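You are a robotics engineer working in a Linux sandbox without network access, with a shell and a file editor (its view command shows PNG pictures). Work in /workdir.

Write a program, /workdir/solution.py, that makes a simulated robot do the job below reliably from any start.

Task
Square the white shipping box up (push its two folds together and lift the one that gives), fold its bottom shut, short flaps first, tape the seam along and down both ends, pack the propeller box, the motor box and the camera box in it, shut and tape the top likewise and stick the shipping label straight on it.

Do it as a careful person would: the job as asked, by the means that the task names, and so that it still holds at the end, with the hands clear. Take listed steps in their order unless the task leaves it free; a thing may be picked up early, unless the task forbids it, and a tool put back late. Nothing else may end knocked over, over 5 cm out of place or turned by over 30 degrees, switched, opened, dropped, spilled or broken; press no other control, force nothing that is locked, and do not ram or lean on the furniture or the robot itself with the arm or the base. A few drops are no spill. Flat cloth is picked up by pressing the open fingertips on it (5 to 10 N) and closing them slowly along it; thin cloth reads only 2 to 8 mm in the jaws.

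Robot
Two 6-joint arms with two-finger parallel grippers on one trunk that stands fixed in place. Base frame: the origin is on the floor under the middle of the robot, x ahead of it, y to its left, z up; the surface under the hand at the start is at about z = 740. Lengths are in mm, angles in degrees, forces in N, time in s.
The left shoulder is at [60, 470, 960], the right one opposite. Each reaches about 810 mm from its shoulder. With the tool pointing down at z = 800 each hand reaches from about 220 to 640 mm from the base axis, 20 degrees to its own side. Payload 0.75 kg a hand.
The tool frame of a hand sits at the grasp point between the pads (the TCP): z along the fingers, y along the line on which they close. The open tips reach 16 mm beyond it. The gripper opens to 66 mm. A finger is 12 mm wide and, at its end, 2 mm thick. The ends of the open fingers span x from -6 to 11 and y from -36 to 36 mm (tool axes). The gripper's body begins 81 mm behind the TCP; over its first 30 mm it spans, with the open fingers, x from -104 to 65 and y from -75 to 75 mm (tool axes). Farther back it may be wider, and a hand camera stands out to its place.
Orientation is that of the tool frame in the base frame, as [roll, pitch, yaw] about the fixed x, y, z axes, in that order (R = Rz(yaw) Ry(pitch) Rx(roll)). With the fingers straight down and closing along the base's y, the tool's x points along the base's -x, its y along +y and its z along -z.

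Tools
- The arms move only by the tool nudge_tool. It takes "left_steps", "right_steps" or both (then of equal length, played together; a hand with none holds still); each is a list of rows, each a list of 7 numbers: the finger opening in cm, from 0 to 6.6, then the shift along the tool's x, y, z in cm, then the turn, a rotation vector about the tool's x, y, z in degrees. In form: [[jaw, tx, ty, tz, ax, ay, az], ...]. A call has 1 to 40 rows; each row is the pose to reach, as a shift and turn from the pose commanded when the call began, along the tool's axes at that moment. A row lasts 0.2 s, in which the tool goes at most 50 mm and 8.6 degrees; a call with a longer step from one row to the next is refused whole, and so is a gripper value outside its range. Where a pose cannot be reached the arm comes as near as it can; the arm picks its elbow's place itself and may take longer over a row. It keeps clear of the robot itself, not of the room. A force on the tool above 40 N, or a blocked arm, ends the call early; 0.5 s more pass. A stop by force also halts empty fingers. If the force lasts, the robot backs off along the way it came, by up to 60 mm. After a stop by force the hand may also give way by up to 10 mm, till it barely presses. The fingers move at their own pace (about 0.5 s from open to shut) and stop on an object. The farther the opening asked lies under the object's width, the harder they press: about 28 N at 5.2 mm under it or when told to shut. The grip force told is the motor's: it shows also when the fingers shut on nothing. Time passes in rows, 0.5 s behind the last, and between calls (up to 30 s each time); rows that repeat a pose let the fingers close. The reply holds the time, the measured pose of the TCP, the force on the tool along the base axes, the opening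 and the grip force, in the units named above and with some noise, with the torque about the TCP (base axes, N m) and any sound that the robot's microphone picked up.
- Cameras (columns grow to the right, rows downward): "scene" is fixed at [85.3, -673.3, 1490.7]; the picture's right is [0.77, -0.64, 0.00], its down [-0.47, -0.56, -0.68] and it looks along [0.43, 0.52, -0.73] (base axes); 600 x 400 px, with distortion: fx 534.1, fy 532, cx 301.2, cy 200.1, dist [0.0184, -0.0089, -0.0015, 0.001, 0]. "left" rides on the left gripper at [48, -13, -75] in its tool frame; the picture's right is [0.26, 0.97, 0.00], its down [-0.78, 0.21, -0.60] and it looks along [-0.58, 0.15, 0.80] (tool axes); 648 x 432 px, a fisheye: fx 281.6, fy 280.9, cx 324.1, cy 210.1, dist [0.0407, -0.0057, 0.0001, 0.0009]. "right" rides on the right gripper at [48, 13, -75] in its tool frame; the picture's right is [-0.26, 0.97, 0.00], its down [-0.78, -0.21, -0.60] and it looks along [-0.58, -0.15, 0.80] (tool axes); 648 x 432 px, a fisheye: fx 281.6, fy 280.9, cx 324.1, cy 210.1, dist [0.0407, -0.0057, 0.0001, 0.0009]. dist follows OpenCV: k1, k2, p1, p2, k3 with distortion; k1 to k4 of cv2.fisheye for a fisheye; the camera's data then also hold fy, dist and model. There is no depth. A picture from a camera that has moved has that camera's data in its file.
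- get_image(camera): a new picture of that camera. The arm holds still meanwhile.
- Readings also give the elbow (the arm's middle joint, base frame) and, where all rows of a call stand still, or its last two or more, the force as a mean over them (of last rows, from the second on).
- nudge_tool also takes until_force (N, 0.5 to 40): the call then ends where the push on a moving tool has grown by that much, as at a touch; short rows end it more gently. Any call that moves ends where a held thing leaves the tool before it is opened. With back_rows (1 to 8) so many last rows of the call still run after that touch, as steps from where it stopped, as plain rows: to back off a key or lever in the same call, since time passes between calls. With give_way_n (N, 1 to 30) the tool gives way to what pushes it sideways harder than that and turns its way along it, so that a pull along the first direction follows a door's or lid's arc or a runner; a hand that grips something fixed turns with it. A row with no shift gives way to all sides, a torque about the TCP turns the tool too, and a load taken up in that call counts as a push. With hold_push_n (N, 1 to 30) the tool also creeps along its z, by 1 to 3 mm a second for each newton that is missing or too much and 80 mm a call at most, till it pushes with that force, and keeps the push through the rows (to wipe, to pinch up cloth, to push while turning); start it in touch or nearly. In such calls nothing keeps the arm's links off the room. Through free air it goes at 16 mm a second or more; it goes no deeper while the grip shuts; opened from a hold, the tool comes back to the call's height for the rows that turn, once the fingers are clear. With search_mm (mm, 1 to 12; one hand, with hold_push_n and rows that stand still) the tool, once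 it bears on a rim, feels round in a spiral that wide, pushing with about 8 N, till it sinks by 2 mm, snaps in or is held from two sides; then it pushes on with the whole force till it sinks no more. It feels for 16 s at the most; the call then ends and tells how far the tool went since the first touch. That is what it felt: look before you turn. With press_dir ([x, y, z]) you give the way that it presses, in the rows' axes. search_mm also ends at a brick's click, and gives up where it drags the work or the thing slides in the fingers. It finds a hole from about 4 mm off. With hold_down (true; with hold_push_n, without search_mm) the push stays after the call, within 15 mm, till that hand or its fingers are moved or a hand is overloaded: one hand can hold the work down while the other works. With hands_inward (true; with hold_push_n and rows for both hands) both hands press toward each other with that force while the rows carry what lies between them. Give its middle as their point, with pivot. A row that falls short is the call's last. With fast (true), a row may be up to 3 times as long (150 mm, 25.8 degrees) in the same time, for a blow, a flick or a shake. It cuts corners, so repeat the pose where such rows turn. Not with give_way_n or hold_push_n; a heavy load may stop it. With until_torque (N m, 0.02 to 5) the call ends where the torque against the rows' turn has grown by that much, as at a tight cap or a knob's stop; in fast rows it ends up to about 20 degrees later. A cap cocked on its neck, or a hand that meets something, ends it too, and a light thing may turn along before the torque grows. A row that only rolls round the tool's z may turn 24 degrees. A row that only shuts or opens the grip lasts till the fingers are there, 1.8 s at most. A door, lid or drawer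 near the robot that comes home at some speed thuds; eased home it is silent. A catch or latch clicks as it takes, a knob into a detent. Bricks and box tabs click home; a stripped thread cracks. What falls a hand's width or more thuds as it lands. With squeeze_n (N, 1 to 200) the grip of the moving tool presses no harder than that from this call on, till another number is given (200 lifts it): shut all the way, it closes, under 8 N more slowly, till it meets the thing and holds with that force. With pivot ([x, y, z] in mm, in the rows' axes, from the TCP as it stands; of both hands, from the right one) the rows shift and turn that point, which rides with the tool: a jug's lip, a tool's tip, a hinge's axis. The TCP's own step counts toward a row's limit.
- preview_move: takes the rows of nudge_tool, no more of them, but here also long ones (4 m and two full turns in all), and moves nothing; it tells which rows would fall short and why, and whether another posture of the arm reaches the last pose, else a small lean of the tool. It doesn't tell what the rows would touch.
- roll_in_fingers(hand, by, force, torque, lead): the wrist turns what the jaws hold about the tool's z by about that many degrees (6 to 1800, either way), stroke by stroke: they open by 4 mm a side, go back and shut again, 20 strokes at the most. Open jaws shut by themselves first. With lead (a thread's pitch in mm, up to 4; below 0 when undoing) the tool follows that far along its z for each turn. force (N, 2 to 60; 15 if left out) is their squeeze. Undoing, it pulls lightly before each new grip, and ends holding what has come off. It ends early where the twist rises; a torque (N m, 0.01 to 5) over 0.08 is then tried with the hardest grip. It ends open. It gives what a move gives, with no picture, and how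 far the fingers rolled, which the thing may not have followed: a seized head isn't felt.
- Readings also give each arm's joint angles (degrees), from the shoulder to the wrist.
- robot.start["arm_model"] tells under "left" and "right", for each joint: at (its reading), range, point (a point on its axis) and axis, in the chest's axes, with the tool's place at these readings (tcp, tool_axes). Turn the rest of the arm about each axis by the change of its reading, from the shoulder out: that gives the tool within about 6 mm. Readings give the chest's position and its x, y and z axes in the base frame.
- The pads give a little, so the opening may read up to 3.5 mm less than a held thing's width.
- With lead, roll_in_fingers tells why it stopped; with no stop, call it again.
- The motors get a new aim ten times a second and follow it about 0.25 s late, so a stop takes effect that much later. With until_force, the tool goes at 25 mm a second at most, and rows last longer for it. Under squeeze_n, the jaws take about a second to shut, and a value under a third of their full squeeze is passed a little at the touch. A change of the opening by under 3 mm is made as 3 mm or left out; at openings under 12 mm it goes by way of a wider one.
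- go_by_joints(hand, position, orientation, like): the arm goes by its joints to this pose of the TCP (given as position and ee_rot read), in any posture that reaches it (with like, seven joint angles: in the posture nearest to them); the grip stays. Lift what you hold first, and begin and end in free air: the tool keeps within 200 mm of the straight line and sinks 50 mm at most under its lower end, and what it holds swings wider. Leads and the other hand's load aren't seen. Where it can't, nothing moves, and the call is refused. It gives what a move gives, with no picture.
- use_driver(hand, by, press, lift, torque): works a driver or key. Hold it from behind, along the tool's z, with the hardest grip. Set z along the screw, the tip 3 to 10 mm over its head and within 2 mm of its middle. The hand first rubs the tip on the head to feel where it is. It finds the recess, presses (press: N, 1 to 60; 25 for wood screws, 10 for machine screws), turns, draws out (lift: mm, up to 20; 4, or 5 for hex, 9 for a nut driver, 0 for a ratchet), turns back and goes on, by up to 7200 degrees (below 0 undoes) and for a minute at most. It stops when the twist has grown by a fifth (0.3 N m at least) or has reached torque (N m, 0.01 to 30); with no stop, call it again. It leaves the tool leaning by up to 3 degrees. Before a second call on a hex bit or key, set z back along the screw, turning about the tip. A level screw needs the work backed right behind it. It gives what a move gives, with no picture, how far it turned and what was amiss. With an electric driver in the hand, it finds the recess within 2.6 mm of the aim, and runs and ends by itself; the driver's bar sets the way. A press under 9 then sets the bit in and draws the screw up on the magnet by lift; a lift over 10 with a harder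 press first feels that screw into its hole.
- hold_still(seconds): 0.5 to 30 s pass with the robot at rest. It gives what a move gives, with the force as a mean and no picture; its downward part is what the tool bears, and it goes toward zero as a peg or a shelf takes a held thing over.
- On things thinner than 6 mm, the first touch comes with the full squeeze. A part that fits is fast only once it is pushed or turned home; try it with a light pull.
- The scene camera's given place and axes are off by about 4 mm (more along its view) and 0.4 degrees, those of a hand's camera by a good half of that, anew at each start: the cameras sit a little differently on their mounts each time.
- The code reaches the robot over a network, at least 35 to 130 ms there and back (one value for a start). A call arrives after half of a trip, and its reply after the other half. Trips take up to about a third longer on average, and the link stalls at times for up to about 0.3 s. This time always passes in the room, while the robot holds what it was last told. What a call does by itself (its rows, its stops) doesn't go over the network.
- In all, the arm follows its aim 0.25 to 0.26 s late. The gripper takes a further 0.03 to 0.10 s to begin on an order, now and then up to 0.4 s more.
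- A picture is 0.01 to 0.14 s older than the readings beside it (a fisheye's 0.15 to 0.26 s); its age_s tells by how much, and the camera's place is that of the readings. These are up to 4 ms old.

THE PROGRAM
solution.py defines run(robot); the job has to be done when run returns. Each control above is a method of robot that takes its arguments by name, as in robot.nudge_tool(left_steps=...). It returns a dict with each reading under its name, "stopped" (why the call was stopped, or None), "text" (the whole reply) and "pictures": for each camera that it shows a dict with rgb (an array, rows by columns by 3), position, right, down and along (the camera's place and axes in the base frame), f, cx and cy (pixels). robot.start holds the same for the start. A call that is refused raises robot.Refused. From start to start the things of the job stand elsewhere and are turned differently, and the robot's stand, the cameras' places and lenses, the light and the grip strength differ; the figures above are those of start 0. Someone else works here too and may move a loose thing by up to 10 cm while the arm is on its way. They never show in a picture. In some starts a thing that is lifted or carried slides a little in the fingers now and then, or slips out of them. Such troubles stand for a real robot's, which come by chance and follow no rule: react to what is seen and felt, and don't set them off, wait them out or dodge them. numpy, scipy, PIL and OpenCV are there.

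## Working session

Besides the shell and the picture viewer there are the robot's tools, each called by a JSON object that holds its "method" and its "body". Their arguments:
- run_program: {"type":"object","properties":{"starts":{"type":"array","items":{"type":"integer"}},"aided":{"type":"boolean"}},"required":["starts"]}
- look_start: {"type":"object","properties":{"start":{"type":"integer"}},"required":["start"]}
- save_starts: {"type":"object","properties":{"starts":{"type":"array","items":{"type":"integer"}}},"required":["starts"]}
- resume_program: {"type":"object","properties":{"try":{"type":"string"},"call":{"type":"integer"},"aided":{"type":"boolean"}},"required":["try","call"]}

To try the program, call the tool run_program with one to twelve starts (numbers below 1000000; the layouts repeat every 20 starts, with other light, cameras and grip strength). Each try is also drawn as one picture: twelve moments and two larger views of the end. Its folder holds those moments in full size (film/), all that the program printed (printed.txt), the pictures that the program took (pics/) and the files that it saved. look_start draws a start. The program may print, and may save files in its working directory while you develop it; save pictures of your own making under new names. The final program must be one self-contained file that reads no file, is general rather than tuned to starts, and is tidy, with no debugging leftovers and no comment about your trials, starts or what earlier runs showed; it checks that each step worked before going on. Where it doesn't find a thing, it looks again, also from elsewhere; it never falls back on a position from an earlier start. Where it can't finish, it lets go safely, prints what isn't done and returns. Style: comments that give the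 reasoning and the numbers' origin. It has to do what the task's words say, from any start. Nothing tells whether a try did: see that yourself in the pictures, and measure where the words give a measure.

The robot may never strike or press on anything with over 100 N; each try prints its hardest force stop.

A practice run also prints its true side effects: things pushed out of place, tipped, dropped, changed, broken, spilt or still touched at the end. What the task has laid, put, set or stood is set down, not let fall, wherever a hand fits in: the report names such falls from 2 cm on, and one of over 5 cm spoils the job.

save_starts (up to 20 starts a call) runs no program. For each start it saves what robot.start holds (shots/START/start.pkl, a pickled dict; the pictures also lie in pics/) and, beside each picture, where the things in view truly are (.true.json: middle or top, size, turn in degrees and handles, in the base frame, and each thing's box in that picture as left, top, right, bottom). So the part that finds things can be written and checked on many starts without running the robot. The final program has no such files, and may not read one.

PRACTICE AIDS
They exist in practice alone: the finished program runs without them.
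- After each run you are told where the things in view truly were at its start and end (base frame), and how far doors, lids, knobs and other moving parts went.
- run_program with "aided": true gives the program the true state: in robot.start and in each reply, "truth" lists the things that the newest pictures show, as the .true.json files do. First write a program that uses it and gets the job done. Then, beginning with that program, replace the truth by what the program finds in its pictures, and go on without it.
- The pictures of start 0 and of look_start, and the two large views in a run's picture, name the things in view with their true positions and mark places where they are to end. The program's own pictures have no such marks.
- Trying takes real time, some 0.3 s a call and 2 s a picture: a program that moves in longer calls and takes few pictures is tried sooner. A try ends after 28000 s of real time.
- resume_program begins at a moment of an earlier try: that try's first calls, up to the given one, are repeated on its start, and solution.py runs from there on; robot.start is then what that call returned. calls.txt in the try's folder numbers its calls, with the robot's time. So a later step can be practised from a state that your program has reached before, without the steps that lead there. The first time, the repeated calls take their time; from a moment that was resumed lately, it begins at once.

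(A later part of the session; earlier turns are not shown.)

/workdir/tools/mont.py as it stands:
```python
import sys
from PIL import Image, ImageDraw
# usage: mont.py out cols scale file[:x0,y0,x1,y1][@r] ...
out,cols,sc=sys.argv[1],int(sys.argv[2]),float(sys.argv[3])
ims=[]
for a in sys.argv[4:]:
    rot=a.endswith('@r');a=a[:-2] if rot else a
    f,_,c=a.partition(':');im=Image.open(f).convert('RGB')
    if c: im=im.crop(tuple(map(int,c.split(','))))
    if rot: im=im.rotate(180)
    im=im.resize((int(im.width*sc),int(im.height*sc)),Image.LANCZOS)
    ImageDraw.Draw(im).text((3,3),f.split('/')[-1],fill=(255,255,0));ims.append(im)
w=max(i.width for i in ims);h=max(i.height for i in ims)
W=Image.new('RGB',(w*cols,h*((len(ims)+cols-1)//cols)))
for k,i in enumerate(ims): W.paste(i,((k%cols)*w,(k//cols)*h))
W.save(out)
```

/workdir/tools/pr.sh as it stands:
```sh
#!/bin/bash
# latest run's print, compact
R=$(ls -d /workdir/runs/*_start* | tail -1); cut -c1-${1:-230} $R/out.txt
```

```bash
cd /workdir && cat src/acts0.py src/tapex.py src/acts1.py src/e35.py
```

```text
def both(f, *a): return dict(left=f(1, *a), right=f(-1, *a))
def boxblocks(b, F, top): b.things['box'] = [(F @ pose([0, 0, (top+740)/2]), vec(80, 115, (top-740)/2))]
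def crease_short(b, F, zt, gap_=31):
    def P(s, h, z): return F @ tipx([20, s*(110-h+33), zt-4+z], lean(0, 12), -X)
    def arc(s, A, r=52): return [P(s, r*np.sin(np.radians(a))-np.interp(a, [0, 60, 90], [20, 8, 6]), r*np.cos(np.radians(a))+3.5*np.sin(np.radians(a))) for a in A]
    b.left.jaw = b.right.jaw = 66
    for h, s in zip(HANDS, (1, -1)): b.travel(h, P(s, -32, 100))
    b.move(**both(P, -32, 55)); b.move(**both(arc, np.arange(0, 91, 7.5)))
    h = 33+gap_/2-3.5; b.move(**both(P, h, -38), step=8); b.grip(gap_, gap_); b.box('pinch'); b.grip(66, 66); b.move(**both(P, h, 100), step=15); b.box('rest')
def fold_long(b, F, zt, a0=0):
    def S(s, a, r=60, out=0):   # s=+1: left hand on the +x flap
        a_ = np.radians(a); off = np.interp(a, [0, 60, 90], [8, 6, 3.5]) + out
        p = vec(s*(75 - r*np.sin(a_) + off*np.cos(a_)), 0, zt + r*np.cos(a_) + off*np.sin(a_))
        az = 215 if s > 0 else 35
        return F @ tipx(p, lean(az, np.interp(a, [0, 90], [42, 52])), -rz(az) @ X, 0)
    def Fo(s, a): return F[:3, :3] @ (np.interp(a, [0, 30, 90], [0, 7, 9]) * vec(-s*np.cos(np.radians(a)), 0, -np.sin(np.radians(a))))
    b.left.jaw = b.right.jaw = 0
    for h, s in zip(HANDS, (1, -1)): b.travel(h, S(s, 0, 66, out=22))
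    b.move(**both(S, 0, 60, 3))
    for top in (20, 55, 92):
        A = np.linspace(a0, top, 7); b.move(left=[S(1, a) for a in A], right=[S(-1, a) for a in A], push={'left': Fo(1, top), 'right': Fo(-1, top)}); b.box(top); a0 = top
        print('clear', b.clearance('left', b.left.q, None, ['box']))
    A = np.arange(90, 19, -10); b.move(left=[S(1, a) for a in A], right=[S(-1, a) for a in A]); b.box('rest')
def hold_flaps(b, F, zt):
    K = lambda z: F @ tipx([0, 85, zt+z], lean(-90, 38), Y, -2)
    b.left.jaw = 62; b.travel('left', K(85)); b.move(left=K(62)); b.settle('left'); b.move(left=K(25), step=8, push={'left': -14*Z}); b.box('half')
    b.left.jaw = 40; b.move(left=K(3.5), step=5, push={'left': -20*Z}); b.box('held'); b.say('left')
def fetch_gun(b, H):
    b.right.jaw = 38; b.travel('right', down([400, -570, 930], 5)); b.look('right'); P = rollerframe(b.truth['blue tape gun']) @ H
    b.travel('right', shifted(P, [0, 0, 70])); b.settle('right'); b.move(right=P, step=10, keep_trim=True); b.settle('right'); b.grip(right=0)
    holdgun(b, H); b.move(right=shifted(P, [0, 0, 100]), step=12); inhand(b, H, 'right')
def tapesetup(robot, state, F, zt=916.5):
    b = Dev(robot, state=state); H0 = grasp(-44, 4, 35); holdgun(b, H0); b.right.tip = inv(H0)[:3, 3]; boxblocks(b, F, zt+4.5)
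    def G(y, z, pitch, x=0): return F @ gunpose([x, y, zt+z], 90, -pitch) @ H0
    def rep(tag):
        b.look(); t = b.truth; N = inv(F) @ b.right.pose @ inv(H0); s = ''
        if 'blue tape gun' in t:
            global print; keep = print; print = lambda *a: None; Hn = inhand(b, H0); print = keep; T = inv(F) @ b.right.pose @ inv(Hn)
            s = 'roller %s turn %s' % (T[:3, 3]-[0, 0, zt], logr((H0 @ inv(Hn))[:3, :3]))
        print(b.n, tag, 'grip', N[:3, 3]-[0, 0, zt], s, 'box', t.get('box inside', {}).get('top'), t.get('box inside', {}).get('yaw'), [round(t[k]['now']) for k in t if 'bottom' in k])
    return b, G, rep
def put_gun(b, H, centre=(421, -575, 769), yaw=7):
    P = rollerframe(dict(centre=centre, yaw=yaw)) @ H
    b.travel('right', shifted(P, [0, 0, 70])); b.settle('right'); b.move(right=shifted(P, [0, 0, 8]), step=12, keep_trim=True)
    b.right.load = None; b.move(right=P, step=3, keep_trim=True); b.grip(right=40); b.held['right'] = np.zeros((0, 4)); b.right.tip = np.zeros(3)
    b.move(right=shifted(P, [0, 0, 70]), step=12); b.things['gun'] = [block([419, -566, 769], 10, [307, 125, 58])]
def flip(b, F0, F1, h0=86, force=15):
    S0, S1 = F0 @ pose([0, 0, 920-h0]), F1 @ pose([0, 0, 740+h0])
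    mid = pose([315, 15, 995], blend(S0, S1, 0.5)[:3, :3])
    def hands(S, roll, tilt, ln, out=0):
        t = np.radians(tilt); z = vec(-np.cos(t), 0, -np.sin(t))
        L = S @ pose(R=rot(X, roll)) @ tipx([78.5+out+5.5*abs(np.sin(t)), 0, 0], z, vec(-np.sin(t), 0, np.cos(t)))
        d = lean(-30, ln); return L, S @ tipx([-78.5-out-3, 0, 0], d, -Z)
    def go(rows, f=force, **kw):
        P = [hands(*r) for r in rows]; a = rows[-1][0][:3, 0]
        return b.move(left=[p[0] for p in P], right=[p[1] for p in P], push={'left': -f*a, 'right': f*a}, **kw)
    def tell(tag): b.box(tag); b.say('left'); b.say('right')
    b.left.jaw, b.right.jaw = 66, 0; b.left.tip = b.right.tip = vec(3.5, 0, 16); t0, t1, sg = 50, 35, -1
    for h, T in zip(HANDS, hands(S0, 0, t0, 45, 25)): b.travel(h, T)
    b.settle(*HANDS); go([(S0, 0, t0, 45, 0)], 0, step=5, keep_trim=True); go([(S0, 0, t0, 45, 0)]*3, keep_trim=True); tell('squeezed')
    def way(S, u): return shifted(blend(S, mid, u*u), [0, 0, (u-u*u)*(mid[2, 3]-S[2, 3])])
    for U in ([0.15], np.linspace(0.15, 1, 7)[1:]):
        go([(way(S0, u), 0, t0*(1-u*u), 45+15*u) for u in U], step=10, turn=4); tell('up')
        if not DRY and b.truth['box inside']['top'][2] < 915: raise SystemExit
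    go([(mid, sg*r, 0, 60) for r in np.arange(6, 91, 6)]); tell('90')
    go([(mid, sg*r, 0, 60) for r in np.arange(96, 181, 6)]); tell('180')
    go([(way(S1, u), sg*180, -t1*(1-u*u), 45+15*u) for u in np.linspace(1, 0.12, 7)], step=15, turn=4); tell('near')
    go([(shifted(S1, [0, 0, -3]), sg*180, -t1, 45)], step=4); tell('down')
    go([(shifted(S1, [0, 0, -3]), sg*180, -t1, 45)]*3, 0); go([(S1, sg*180, -t1, 45, 25)], 0, step=6); b.box('free')
def upright(b):
    b.look(); t = b.truth['box inside']; psi = wrap(t['yaw']+90-48, 180)+48; print(b.n, 'upright', t['top'], psi); return pose([*t['top'][:2], 0], rz(psi))
def flare(b, F, top=68, zt=844.5):
    def P(s, x, z): return F @ tipx([s*(x+33), 0, zt+z], lean(-90*s, 12), s*Y)
    def arc(s, A, r=55): return [P(s, 75+r*np.sin(np.radians(a))-np.interp(a, [0, 60, 90], [0, 1, 0]), r*np.cos(np.radians(a))) for a in A]
    b.left.jaw = b.right.jaw = 66; b.left.tip = b.right.tip = vec(3.5, 0, 16)
    for h, s in zip(HANDS, (1, -1)): b.travel(h, P(s, 60, 98))
    b.move(**both(P, 60, 55), step=12); b.move(**both(P, 72, 55), step=6)
    f = lambda s, a: F[:3, :3] @ (8*vec(s*np.cos(np.radians(a)), 0, -np.sin(np.radians(a))))
    b.move(**both(arc, np.linspace(0, top/2, 6)), push=both(f, top/2), wait=0); b.move(**both(arc, np.linspace(top/2, top, 6)[1:]), push=both(f, top)); b.box('flared')
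    b.move(**both(arc, np.linspace(top, 15, 6))); b.move(**both(P, 85, 98)); b.box('rest')
GOODS = {'propeller box': (140, 44, 30), 'motor box': (52, 52, 40), 'camera box': (70, 48, 34)}
def pack(b, F, name, h, sx, centre, off, roll=0, t=22):
    size = GOODS[name]; arm = b.arms[h]; arm.jaw = 66; arm.tip = np.zeros(3)
    Hh = pose([off, 0, size[2]/2-3], axes_zx(lean(0, t), -X))      # tool in the object's frame
    for again in (0, 1):
        b.look(h if again else 'scene'); x = b.truth.get(name) or KNOWN_GOODS[name]
        cands = [pose(x['centre'], rz(x['yaw']+k)) @ Hh for k in ((0, 90, 180, 270) if name == 'motor box' else (0, 180))]
        P = max(cands, key=lambda T: min((arm.joints_at(T)-Q_MIN).min(), (Q_MAX-arm.joints_at(T)).min()))
        b.travel(h, shifted(P, [0, 0, 60]))
    b.settle(h); b.move(**{h: P}, step=10, keep_trim=True); b.settle(h); b.grip(**{h: 0}); b.say(h, 'gripped'); b.move(**{h: shifted(P, [0, 0, 70])}, step=15)
    b.held[h] = np.array([[*apply(inv(Hh), [d, 0, 0]), 32] for d in np.linspace(-size[0]/2+20, size[0]/2-20, 4)])
    Q = lambda z: F @ pose([centre[0], np.interp(z, [120, 180], [centre[1], 24]), 747+size[2]/2+z], rot(X, -roll) @ rz(0 if sx > 0 else 180)) @ Hh
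    b.travel(h, Q(180)); b.settle(h); b.move(**{h: [Q(120), Q(100)]}, step=12, keep_trim=True); b.settle(h); b.box('half'); b.look(h)
    b.move(**{h: Q(3+22*abs(np.sin(np.radians(roll))))}, step=8, keep_trim=True); b.say(h, 'down'); b.box('down'); print('   ', b.truth.get(name, {}).get('centre'))
    b.grip(**{h: size[1]+10}); b.held[h] = np.zeros((0, 4)); b.move(**{h: [Q(120), Q(180)]}, step=15, keep_trim=True); b.box('out'); b.look(h)
    if name in b.truth: print('   in box', apply(inv(F), b.truth[name]['centre']), b.truth[name]['yaw'], b.truth[name].get('tilt'))
KNOWN_GOODS = {'propeller box': dict(centre=[400, 288, 755], yaw=-90), 'motor box': dict(centre=[270, 201, 760], yaw=-90, name='motor box'), 'camera box': dict(centre=[270, 289, 757], yaw=0)}
def carry(b, F0, F1, z=885):
    def P(s, F, dz=0): return F @ pose([0, s*111.7, z+dz], axes_zx(lean(0, 0 if s > 0 else 20), -X))
    b.left.jaw = b.right.jaw = 40
    for h, s in zip(HANDS, (1, -1)): b.travel(h, P(s, F0, 60))
    b.settle(*HANDS); b.move(**both(P, F0), step=12, keep_trim=True); b.grip(0, 0); b.move(**both(P, F0, 12), step=6, keep_trim=True)
    b.move(**both(lambda s: [P(s, blend(F0, F1, u), 12) for u in np.linspace(0, 1, 8)[1:]]), keep_trim=True); b.move(**both(P, F1, -1), step=4, keep_trim=True); b.grip(30, 30); b.move(**both(P, F1, 60), step=15)
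def run(robot):
    b = Dev(robot, state=('050_start10', 290)); F0 = pose([338, -52, 0], rz(48)); boxblocks(b, F0, 921); F = pose([330, -15, 0], rz(48))
    if DRY: b.look = lambda *a: None; b.truth = {'box inside': dict(top=[330, -15, 0], yaw=138)}
    carry(b, F0, F); F = upright(b); boxblocks(b, F, 921); b.mark('carried')
    flare(b, F); F = upright(b); b.things['box'] = [(F @ pose([0, 0, 830]), vec(120, 115, 90))]; b.mark('flared')
    b.travel('right', down([330, -330, 1000], 0))
    for name, a in (('propeller box', (-1, (0, -40), 38, 10)), ('motor box', (1, (41, 24), 0, 3)), ('camera box', (-1, (-32, 24), 8, 3))):
        pack(b, F, name, 'left', *a); F = upright(b); b.mark(name)
    b.save()
```

{"method": "resume_program", "body": {"try": "050_start10", "call": 290, "aided": true}}

```text
start 10: the program ran to its end; ended at 752 s after 114 calls; force stops 0; side effects: none; picture: runs/051_start10/film.png
truly, at the start (base frame, mm): white shipping box middle [383.0, -180.0, 742.0], turned -90.0 degrees; propeller box middle [393.0, 55.0, 755.0], turned -88.0 degrees; white shipping box inside top [338.0, -180.0, 818.0], turned -90.0 degrees; motor box middle [300.0, 5.0, 760.0], turned -86.0 degrees; camera box middle [284.0, 125.0, 757.0], turned -41.0 degrees; shipping label middle [515.0, 85.0, 815.0], turned -90.0 degrees; white shipping box back wall middle [383.0, -330.0, 751.0], turned to 178.0 degrees (shut 90.0, open 0.0); white shipping box back bottom flap middle [294.0, -330.0, 751.0], turned to 0.0 degrees (shut 90.0, open 0.0); white shipping box back top flap middle [472.0, -330.0, 751.0], turned to 0.0 degrees (shut 90.0, open 0.0); white shipping box left wall middle [383.0, -145.0, 748.0], turned to 2.0 degrees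 (shut 90.0, open 0.0); white shipping box front bottom flap middle [294.0, -180.0, 742.0], turned to 0.0 degrees (shut 90.0, open 0.0); white shipping box front top flap middle [472.0, -180.0, 742.0], turned to 0.0 degrees (shut 90.0, open 0.0); white shipping box left bottom flap middle [298.0, -145.0, 748.0], turned to 0.0 degrees (shut 90.0, open 0.0); white shipping box left top flap middle [468.0, -145.0, 748.0], turned to 0.0 degrees (shut 90.0, open 0.0); blue tape gun middle [419.0, -566.0, 769.0], turned 10.0 degrees; label feeder middle [541.0, 85.0, 777.0], turned -90.0 degrees
truly, at the end (base frame, mm): white shipping box middle [281.0, -74.0, 792.0], turned 137.0 degrees; propeller box middle [363.0, -46.0, 762.0], turned 47.0 degrees; white shipping box inside top [333.0, -18.0, 748.0], turned 137.0 degrees; motor box middle [345.0, 27.0, 766.0], turned -42.0 degrees; camera box middle [293.0, -26.0, 763.0], turned -134.0 degrees; shipping label middle [515.0, 85.0, 815.0], turned -90.0 degrees; white shipping box front top flap middle [267.0, -89.0, 876.0], turned to -31.7 degrees (shut 90.0, open 0.0); white shipping box right top flap middle [250.0, 59.0, 877.0], turned to 0.2 degrees (shut 90.0, open 0.0); white shipping box back top flap middle [396.0, 56.0, 876.0], turned to -31.7 degrees (shut 90.0, open 0.0); white shipping box left top flap middle [414.0, -92.0, 877.0], turned to -0.0 degrees (shut 90.0, open 0.0); white shipping box right wall middle [250.0, 60.0, 792.0], turned to 88.2 degrees (shut 90.0, open 0.0); white shipping box back wall middle [382.0, 41.0, 792.0], turned to 91.8 degrees (shut 90.0, open 0.0); white shipping box left wall middle [414.0, -92.0, 792.0], turned to 88.2 degrees (shut 90.0, open 0.0); white shipping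 box front bottom flap middle [307.0, -46.0, 742.0], turned to 90.0 degrees (shut 90.0, open 0.0); white shipping box right bottom flap middle [278.0, 34.0, 745.0], turned to 89.7 degrees (shut 90.0, open 0.0); white shipping box back bottom flap middle [356.0, 13.0, 742.0], turned to 90.0 degrees (shut 90.0, open 0.0)
truly, parts that move: white shipping box back wall turns from 90 (shut) to 0 (open) degrees: 178 at the start, 91.8 to 178 on the way, 91.8 at the end; white shipping box back bottom flap turns from 90 (shut) to 0 (open) degrees: 0 at the start, 0 to 90.1 on the way, 90 at the end; white shipping box back top flap turns from 90 (shut) to 0 (open) degrees: 0 at the start, -66 to 0.2 on the way, -31.7 at the end; white shipping box left wall turns from 90 (shut) to 0 (open) degrees: 2 at the start, 2 to 88.2 on the way, 88.2 at the end; white shipping box front bottom flap turns from 90 (shut) to 0 (open) degrees: 0 at the start, 0 to 90.1 on the way, 90 at the end; white shipping box front top flap turns from 90 (shut) to 0 (open) degrees: 0 at the start, -65.7 to 0.9 on the way, -31.7 at the end; white shipping box left bottom flap turns from 90 (shut) to 0 (open) degrees: 0 at the start, 0 to 89.8 on the way, 89.7 at the end; white shipping box left top flap turns from 90 (shut) to 0 (open) degrees: 0 at the start, 0 to 0.2 on the way, -0 at the end
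```

```bash
cd /workdir && tools/pr.sh 230; cat tools/crop.sh; ls runs/051_start10/pics | tail -40
```

```text
302 upright [333.0, -17.0, 748.0] 47.0
MARK 302 carried
309 flared BOX [281.0, -73.0, 792.0] 137.0 tilt 90 in [333.0, -17.0, 748.0] BB=90 BT=-66 BW=92 FB=90 FT=-66 LT=-0 LW=88 RT=0 RW=88
312 rest BOX [281.0, -74.0, 792.0] 137.0 tilt 90 in [333.0, -18.0, 748.0] BB=90 BT=-32 BW=92 FB=90 FT=-32 LT=-0 LW=88 RT=0 RW=88
313 upright [333.0, -18.0, 748.0] 47.0
MARK 313 flared
325 gripped l p [400.7 326.3 766.1] err [ 0.7  0.3 -0.9] [-0.1  0.4  0. ] F [-5.  3.  2.] gap 41.8
338 half BOX [281.0, -74.0, 792.0] 137.0 tilt 90 in [333.0, -18.0, 748.0] BB=90 BT=-32 FB=90 FT=-32 LB=90 LT=-0 LW=88 RT=0 RW=88
340 down l p [333.5 -70.4 778.2] err [-1.3  1.2 -2.4] [0.4 0.5 0. ] F [-1.  3.  3.] gap 41.8
341 down BOX [281.0, -74.0, 792.0] 137.0 tilt 90 in [333.0, -18.0, 748.0] BB=90 BT=-32 FB=90 FT=-32 LB=90 LT=-0 LW=88 RB=90 RT=0 RW=88
    [362.0, -44.0, 768.0]
344 out BOX [281.0, -74.0, 792.0] 137.0 tilt 90 in [333.0, -18.0, 748.0] BB=90 BT=-32 FB=90 FT=-32 LB=90 LT=-0 LW=88 RB=90 RT=0 RW=88
   in box [ -0. -41. 762.] 47.0 0
346 upright [333.0, -18.0, 748.0] 47.0
MARK 346 propeller box
355 gripped l p [270.4 200.1 776.7] err [ 0.4 -0.9 -0.3] [ 0.1 -0.  -0.1] F [-2.  6.  3.] gap 50.0
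366 half BOX [281.0, -74.0, 792.0] 137.0 tilt 90 in None BB=90 BT=-32 BW=92 FB=90 FT=-32 LB=90 LT=-0 LW=88 RB=90 RT=0 RW=88
368 down l p [343.2  29.8 789.3] err [0.4 0.9 1.2] [-0.3 -0.1  0.1] F [ 0. -2.  3.] gap 50.0
369 down BOX [281.0, -74.0, 792.0] 137.0 tilt 90 in [333.0, -18.0, 748.0] BB=90 BT=-32 BW=92 FB=90 FT=-32 LB=90 LW=88 RB=90 RT=0 RW=88
    [344.0, 28.0, 773.0]
372 out BOX [281.0, -74.0, 792.0] 137.0 tilt 90 in [333.0, -18.0, 748.0] BB=90 BT=-32 BW=92 FB=90 FT=-32 LT=-0 LW=88 RB=90 RT=0 RW=88
   in box [ 41.1  21.9 766. ] -42.0 5
374 upright [333.0, -18.0, 748.0] 47.0
MARK 374 motor box
386 gripped l p [278.8 287.3 772. ] err [ 0.8 -1.7  1. ] [-0.4 -0.1 -0.8] F [ 0. -2. -1.] gap 46.8
396 half BOX [281.0, -74.0, 792.0] 137.0 tilt 90 in [333.0, -18.0, 748.0] BB=90 BT=-32 BW=92 FB=90 FT=-32 LT=-0 LW=88 RB=90 RT=0 RW=88
398 down l p [285.2 -30.5 783. ] err [-2.4 -0.1  0.9] [-0.2  0.  -0.2] F [-0. -0.  4.] gap 46.8
399 down BOX [281.0, -74.0, 792.0] 137.0 tilt 90 in [333.0, -18.0, 748.0] BB=90 BT=-32 BW=92 FB=90 FT=-32 LB=90 LW=88 RB=90 RT=0 RW=88
    [292.0, -25.0, 769.0]
402 out BOX [281.0, -74.0, 792.0] 137.0 tilt 90 in [333.0, -18.0, 748.0] BB=90 BT=-32 BW=92 FB=90 FT=-32 LT=-0 LW=88 RB=90 RT=0 RW=88
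   in box [-33.1  23.8 763. ] -134.0 5
404 upright [333.0, -18.0, 748.0] 47.0
MARK 404 camera box
#!/bin/bash
# crop.sh cam cols scale crop slice -> v/a.png from the latest run
R=$(ls -d /workdir/runs/*_start* | tail -1); python3 - <<P
import glob,os,subprocess
f=sorted(glob.glob('$R/pics/*_$1.png'),key=lambda f:int(os.path.basename(f).split('_')[0]))
subprocess.run(['python3','/workdir/tools/mont.py','/workdir/v/a.png','$2','$3']+[x+':$4' for x in ${5:-f}])
P
394_scene.json
394_scene.png
397_scene.json
397_scene.png
398_left.json
398_left.png
399_scene.json
399_scene.png
400_scene.json
400_scene.png
402_left.json
402_left.png
419_scene.json
419_scene.png
420_left.json
420_left.png
422_scene.json
422_scene.png
425_scene.json
425_scene.png
426_left.json
426_left.png
427_scene.json
427_scene.png
428_scene.json
428_scene.png
430_left.json
430_left.png
449_scene.json
449_scene.png
450_left.json
450_left.png
452_scene.json
452_scene.png
455_scene.json
455_scene.png
456_left.json
456_left.png
457_scene.json
457_scene.png
```

```bash
cd /workdir && tools/crop.sh scene 4 1.2 140,60,460,340 "f[-16:]" && cp v/a.png v/b.png && tools/crop.sh left 3 0.75 0,0,648,432 "f[-9:]"
```

```text
(no output)
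```

View /workdir/v/b.png

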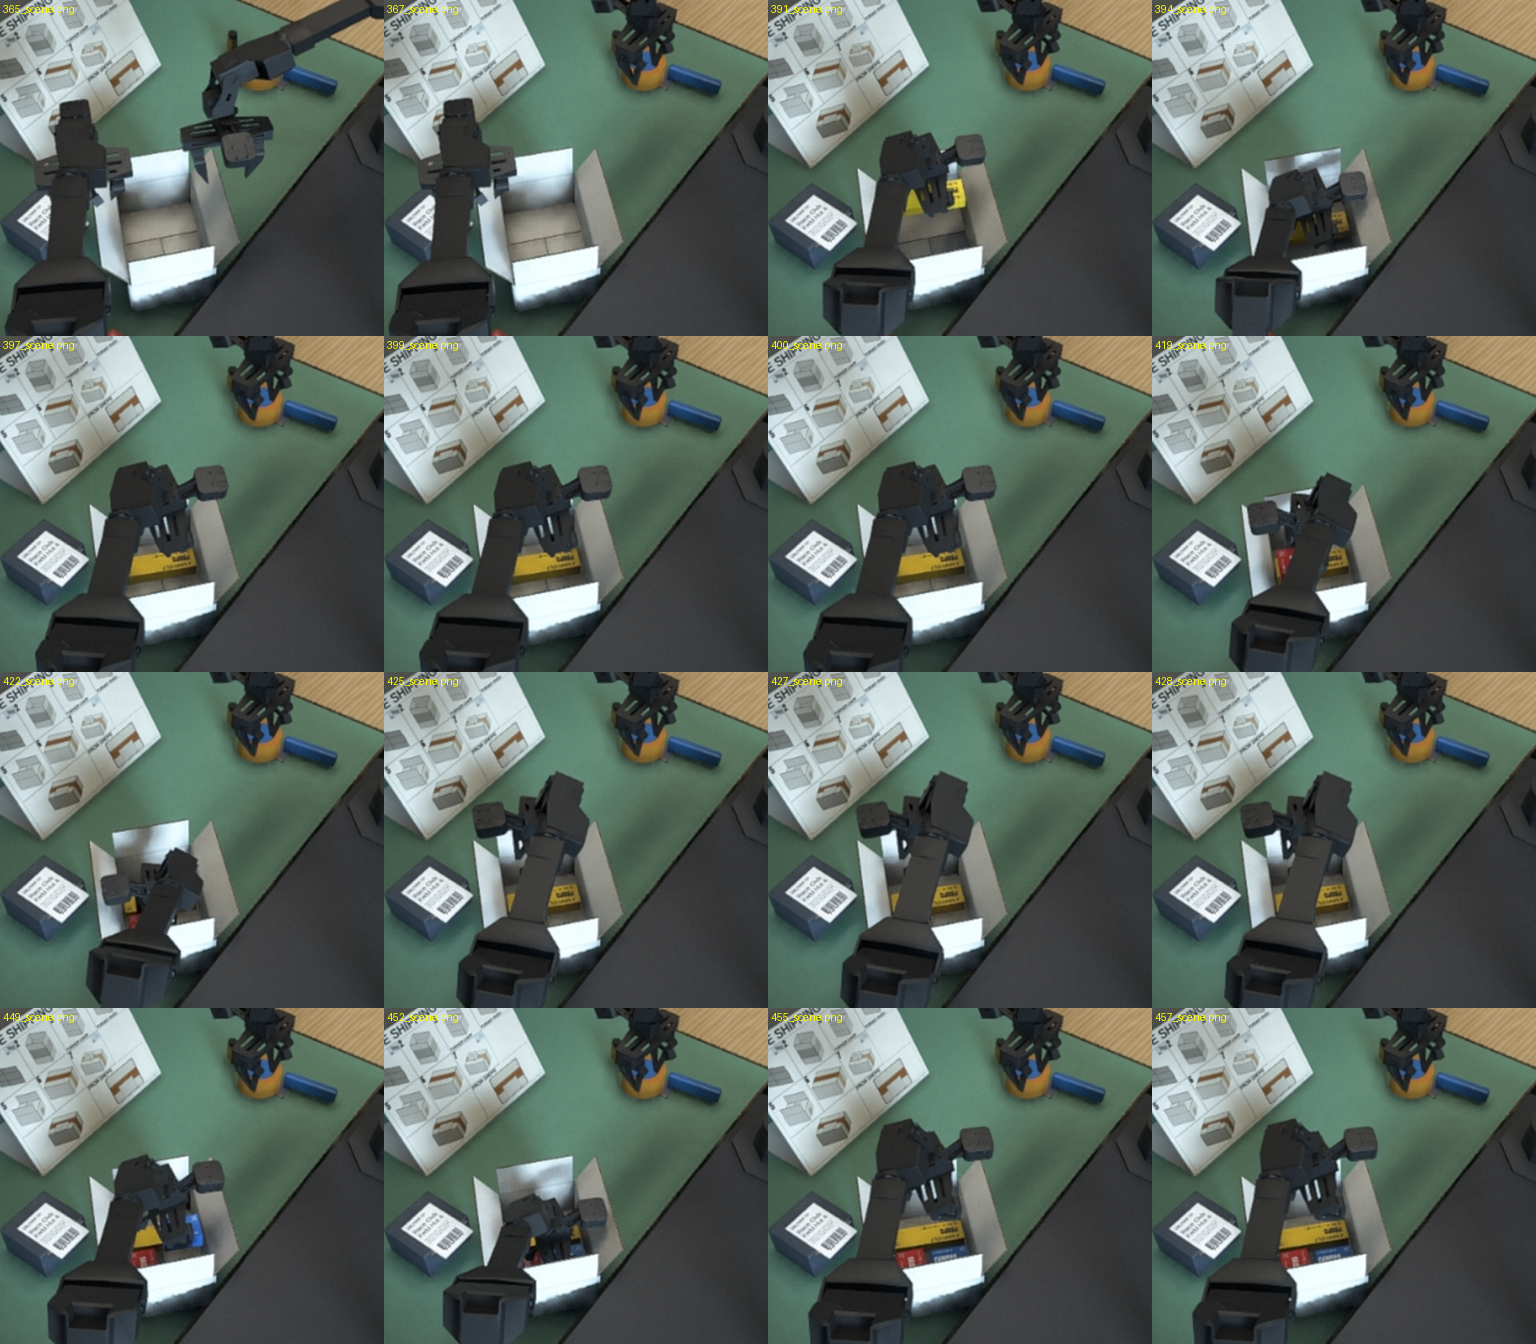

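View /workdir/v/a.png

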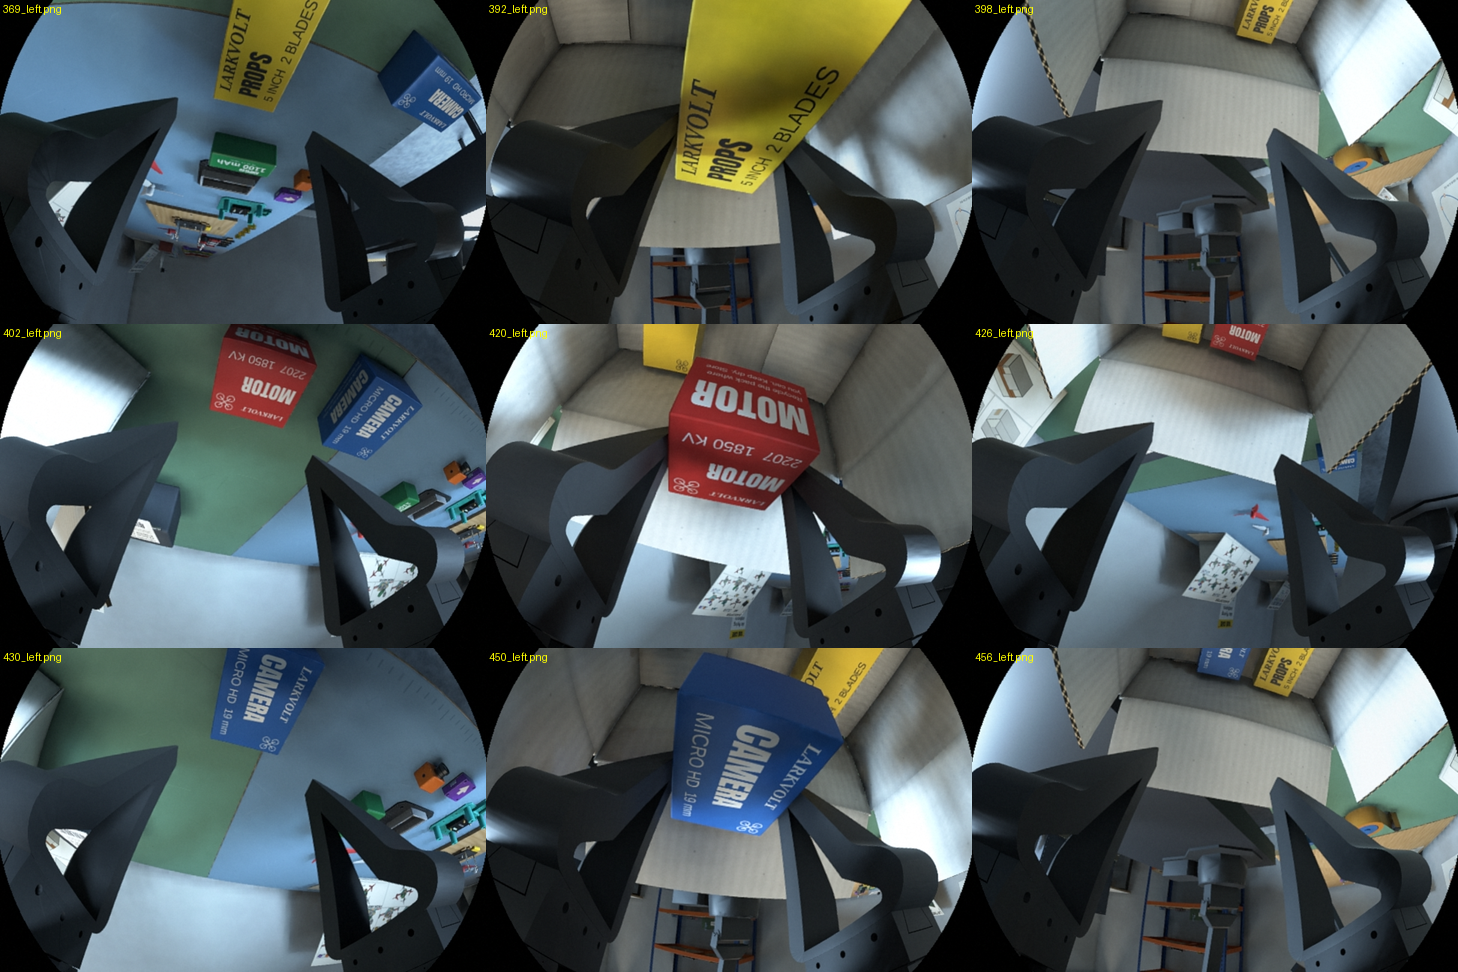

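```bash
cd /workdir && cat src/e26.py src/e27.py src/e29.py src/e30.py src/e31.py | cut -c1-260; cat tools/dry.py
```

```text
def run(robot):
    b = Dev(robot, state=('040_start10', 185)); H0 = H = grasp(-44, 4, 35); holdgun(b, H); b.right.tip = inv(H)[:3, 3]; zt = 916.5
    F = pose([332.8, -70.5, 0], rz(48)); R = F[:3, :3]; boxblocks(b, F, 921)
    def G(y, z, pitch): return F @ gunpose([0, y, zt+z], 90, -pitch) @ H
    def rep(tag):
        Hn = inhand(b, H0, 'scene', tag); T = inv(F) @ b.right.pose @ inv(Hn); t = b.truth
        print('     roller', T[:3, 3]-[0, 0, zt], 'nominal grip', (inv(F) @ b.right.pose @ inv(H0))[:3, 3]-[0, 0, zt], 'box', t.get('box', {}).get('centre'), t.get('box', {}).get('yaw'), [round(t[k]['now']) for k in t if 'bottom' in k], [k for k in t if 'tape'
    b.move(right=G(-130, -55, -20), step=5); b.settle('right'); rep('near')
    b.move(right=[G(-124, -55, -20)]*3, push={'right': R @ (5*Y)}, keep_trim=True); rep('press')
    b.move(right=G(-124, -5, -20), step=6, push={'right': R @ vec(0, 5, 2)}, keep_trim=True); rep('up')
    for a in (30, 60, 90):
        n = vec(0, -np.cos(np.radians(a)), np.sin(np.radians(a))); p = vec(0, -108.5, -1.5) + 16*n
        b.move(right=G(p[1], p[2], -20+a/6), step=4, push={'right': R @ (-5*n + 2*np.cross(n, X))}, keep_trim=True, wait=0)
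    rep('corner')
    b.move(right=G(0, 14.5, 5), step=10, push={'right': R @ vec(0, 2, -5)}); rep('middle'); b.look('left'); b.mark('middle')
    print('clear', b.clearance('left', b.left.q, None, ['box']))
    b.move(left=shifted(b.left.goal, [0, 0, 25]), step=8); rep('left off'); b.look('left'); b.left.jaw = 30
    K2 = lambda z: F @ tipx([62, -10, zt+z], lean(180, 48), X, -2)
    b.travel('left', K2(40)); b.move(left=K2(3.5), step=8, push={'left': -14*Z}); rep('left side'); b.mark('side')
    b.move(right=G(105, 14.5, 55), step=10, turn=4, push={'right': R @ vec(0, 2, -5)}); rep('end of top'); b.look('left')
    print('clear', b.clearance('left', b.left.q, None, ['box']))
    for a in (60, 30, 0):
        n = vec(0, np.cos(np.radians(a)), np.sin(np.radians(a))); p = vec(0, 108.5, -1.5) + 16*n
        b.move(right=G(p[1], p[2], 62), step=4, push={'right': R @ (-5*n + 2*np.cross(n, X))}, wait=0)
    rep('corner')
    b.move(right=G(124, -55, 62), step=6, push={'right': R @ vec(0, -5, -2)}); rep('down'); b.mark('down')
    for p in (50, 40, 30, 20):
        out = max(0, 26*np.cos(np.radians(117-(90-p)))-11.5)
        b.move(right=G(124+out, -55, p), step=6, turn=2.5, push={'right': R @ vec(0, -5, -2)}); rep('cut %d' % p)
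    b.move(right=G(190, -55, 20), step=8); rep('away'); b.mark('away'); b.save()
def run(robot):
    F = pose([332.8, -70.5, 0], rz(48)); R = F[:3, :3]; zt = 916.5
    b, G, rep = tapesetup(robot, ('040_start10', 185), F)
    b.move(right=G(-135, -55, -15), step=5); b.settle('right')
    b.move(right=[G(-128, -55, -15)]*3, push={'right': R @ (4*Y)}, keep_trim=True); rep('press')
    b.move(right=G(-128, -5, -5), step=6, push={'right': R @ vec(0, 4, 3)}, keep_trim=True); rep('up')
    for a in (30, 60, 90):
        n = vec(0, -np.cos(np.radians(a)), np.sin(np.radians(a))); p = vec(0, -109, -0.5) + 19*n
        b.move(right=G(p[1], p[2], -5+a/2.5), step=4, turn=3, push={'right': R @ (-4*n + 3*np.cross(n, X))}, wait=0); rep('corner %d' % a)
    b.move(right=G(-50, 16, 35), step=6, push={'right': R @ vec(0, 3, -4)}); rep('top'); b.mark('top')
    b.move(left=shifted(b.left.goal, [0, 0, 25]), step=8); b.left.jaw = 30
    K2 = lambda z: F @ tipx([62, -10, zt+z], lean(180, 48), X, -2)
    b.travel('left', K2(40)); b.move(left=K2(3.5), step=8, push={'left': -14*Z})
    b.move(right=G(100, 15, 50), step=8, turn=4, push={'right': R @ vec(0, 3, -4)}); rep('end of top'); b.mark('end')
    b.move(right=G(165, 15, 55), step=6, push={'right': R @ vec(0, 3, 0)}); rep('beyond')
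    b.move(right=G(155, -35, 70), step=6, push={'right': R @ vec(0, 2, -2)}); rep('lower')
    b.move(right=G(135, -55, 80), step=6, push={'right': R @ vec(0, 0, -3)}); rep('near wall'); b.mark('near')
    b.move(right=[G(125, -55, 80)]*3, step=6, push={'right': R @ vec(0, -4, -2)}); rep('wall')
    for p in (65, 50, 35):
        b.move(right=G(130, -55, p), step=6, turn=2.5, push={'right': R @ vec(0, 0, -2)}); rep('cut %d' % p)
    b.move(right=G(170, -40, 35), step=8); rep('away'); b.save()
def run(robot):
    F = pose([332.8, -70.5, 0], rz(48)); R = F[:3, :3]; zt = 916.5
    b, G, rep = tapesetup(robot, ('042_start10', 205), F)
    b.move(left=shifted(b.left.goal, [0, 0, 25]), step=8); b.left.jaw = 30
    K2 = lambda z: F @ tipx([62, -10, zt+z], lean(180, 48), X, -2)
    b.travel('left', K2(40)); b.move(left=K2(3.5), step=8, push={'left': -20*Z})
    P = {'right': R @ vec(0, 3, -5)}
    b.move(right=G(-48, 14, 0), step=5, turn=3, push=P); b.move(right=G(12, 14, 0), step=5, push=P); rep('pitch 0')
    b.move(right=G(14, 14, -20), step=5, turn=3, push=P); b.move(right=G(74, 14, -20), step=5, push=P); rep('pitch -20')
    b.move(right=G(76, 14, 40), step=5, turn=3, push=P); rep('back to 40')
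    b.move(right=G(106, 15, 60), step=4, turn=3, push=P); rep('edge'); b.mark('edge')
    for a in (30, 60, 90):
        n = vec(0, np.sin(np.radians(a)), np.cos(np.radians(a))); p = vec(0, 112, 1.5) + 12*n
        b.move(right=G(p[1], p[2], 60+a/9), step=4, turn=3, push={'right': R @ (-6*n + 3*np.cross(n, X))}, wait=0)
    rep('corner')
    for z in (-25, -55):
        b.move(right=G(122, z, 70), step=5, push={'right': R @ vec(0, -7, -3)}); rep('down %d' % z)
    b.move(right=G(140, -55, 70), step=5); b.move(right=G(140, 30, 45), step=8); rep('up'); b.save()
def run(robot):
    F = pose([332.8, -70.5, 0], rz(48)); R = F[:3, :3]; zt = 916.5
    b, G, rep = tapesetup(robot, ('043_start10', 232), F)
    b.move(right=[G(142, -58, 60), G(160, -55, 45), G(200, -45, 25)], step=8); rep('snapped')
    b.move(right=[G(200, 50, 30), G(50, 50, 40)]); P = {'right': R @ vec(0, 3, -6)}
    b.move(right=G(50, 14, 40), step=5, push=P); rep('second')
    b.move(right=G(106, 14, 60), step=4, turn=3, push=P); rep('edge')
    for a in (30, 60, 90):
        n = vec(0, np.sin(np.radians(a)), np.cos(np.radians(a))); p = vec(0, 112, 1.5) + 12*n
        b.move(right=G(p[1], p[2], 60), step=4, turn=3, push={'right': R @ (-6*n + 3*np.cross(n, X))}, wait=0)
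    rep('corner')
    for z in (-25, -55):
        b.move(right=G(122, z, 60), step=5, push={'right': R @ vec(0, -7, -3)}); rep('down %d' % z)
    b.mark('down')
    for p in (50, 40, 32, 25, 18):
        out = max(0, 26*np.cos(np.radians(117-(90-p)))-13)
        b.move(right=G(124+out, -58, p), step=6, turn=2.5, push={'right': R @ vec(0, -5, 0)}); rep('cut %d' % p)
    b.move(right=G(160, -55, 20), step=5); rep('off'); b.move(right=G(225, -55, 20), step=8); rep('away'); b.move(right=G(200, 60, 0, -120)); rep('away'); b.save()
def run(robot):
    F = pose([334, -71, 0], rz(48)); zt = 916.5
    b, G, rep = tapesetup(robot, ('045_start10', 253), F); H = grasp(-44, 4, 35)
    b.move(right=G(145, -55, 50), step=6); b.move(right=G(165, 40, 35), step=10); rep('snap')
    b.move(left=shifted(b.left.goal, [0, 0, 60]), step=12); put_gun(b, H); b.look('right'); print(b.truth.get('blue tape gun')); b.mark('gun back')
    F, _ = frame(b) if not DRY else (F, 0); boxblocks(b, F, 921)
    flip(b, F, pose([335, -50, 0], rz(48))); b.mark('flipped'); b.save()
# dry run of solution.py on a perfect robot: prints WARNs and joint ranges.  usage: dry.py [run dir with log.pkl for truth]
import sys,pickle,os,glob,json,numpy as np
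os.makedirs('/tmp/dry',exist_ok=True); os.chdir('/tmp/dry')
G={}; exec(open('/workdir/solution.py').read(),G); globals().update({k:G[k] for k in 'fk ik MIRROR HANDS Rotation'.split()})
start=pickle.load(open('/workdir/shots/10/start.pkl','rb'))
truth=[]
for f in glob.glob('/workdir/shots/10/pics/*.true.json'):
    j=json.load(open(f)); truth+= j if isinstance(j,list) else j.get('things',[])
if len(sys.argv)>1:
    t={}
    for e in pickle.load(open('/workdir/'+sys.argv[1]+'/log.pkl','rb')):
        if len(sys.argv)<3 or e['n']<=int(sys.argv[2]): t.update(e['truth'])
    truth+=list(t.values())
class Fake:
    class Refused(Exception): pass
    def __init__(s): s.start=start
    def get_image(s,camera): return dict(pictures=start['pictures'],truth=truth)
    def __getattr__(s,k): return lambda **kw: dict(start,stopped=None,text='')
G['Bot'].read=(lambda old: lambda s,r: old(s,r) if not hasattr(s,'reply') else None)(G['Bot'].read)
G['Bot'].settle=lambda *a,**k: None
old=G['Bot'].follow; R={h:[] for h in HANDS}
def follow(s,rows,**kw):
    r=old(s,rows,**kw)
    for h,q in rows.items(): a=s.arms[h]; a.q=q[-1]; a.told=fk(h,a.q); R[h]+=list(q)
    return r
G['Bot'].follow=follow
G['print']=G['print']; G['Dev'].say=lambda s,h,tag='': G['print'](s.n,tag,h[0],s.arms[h].q.round()) if os.environ.get('V') else None
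G['Dev'].box=lambda s,*a,**k: s.look()
G['DRY']=True; G['run'](Fake())
print(''.join(l for l in open('out.txt') if l.startswith('WARN') or os.environ.get('V'))[:1500])
for h in HANDS:
    if R[h]: print(h,np.min(R[h],0).round(),np.max(R[h],0).round())
```

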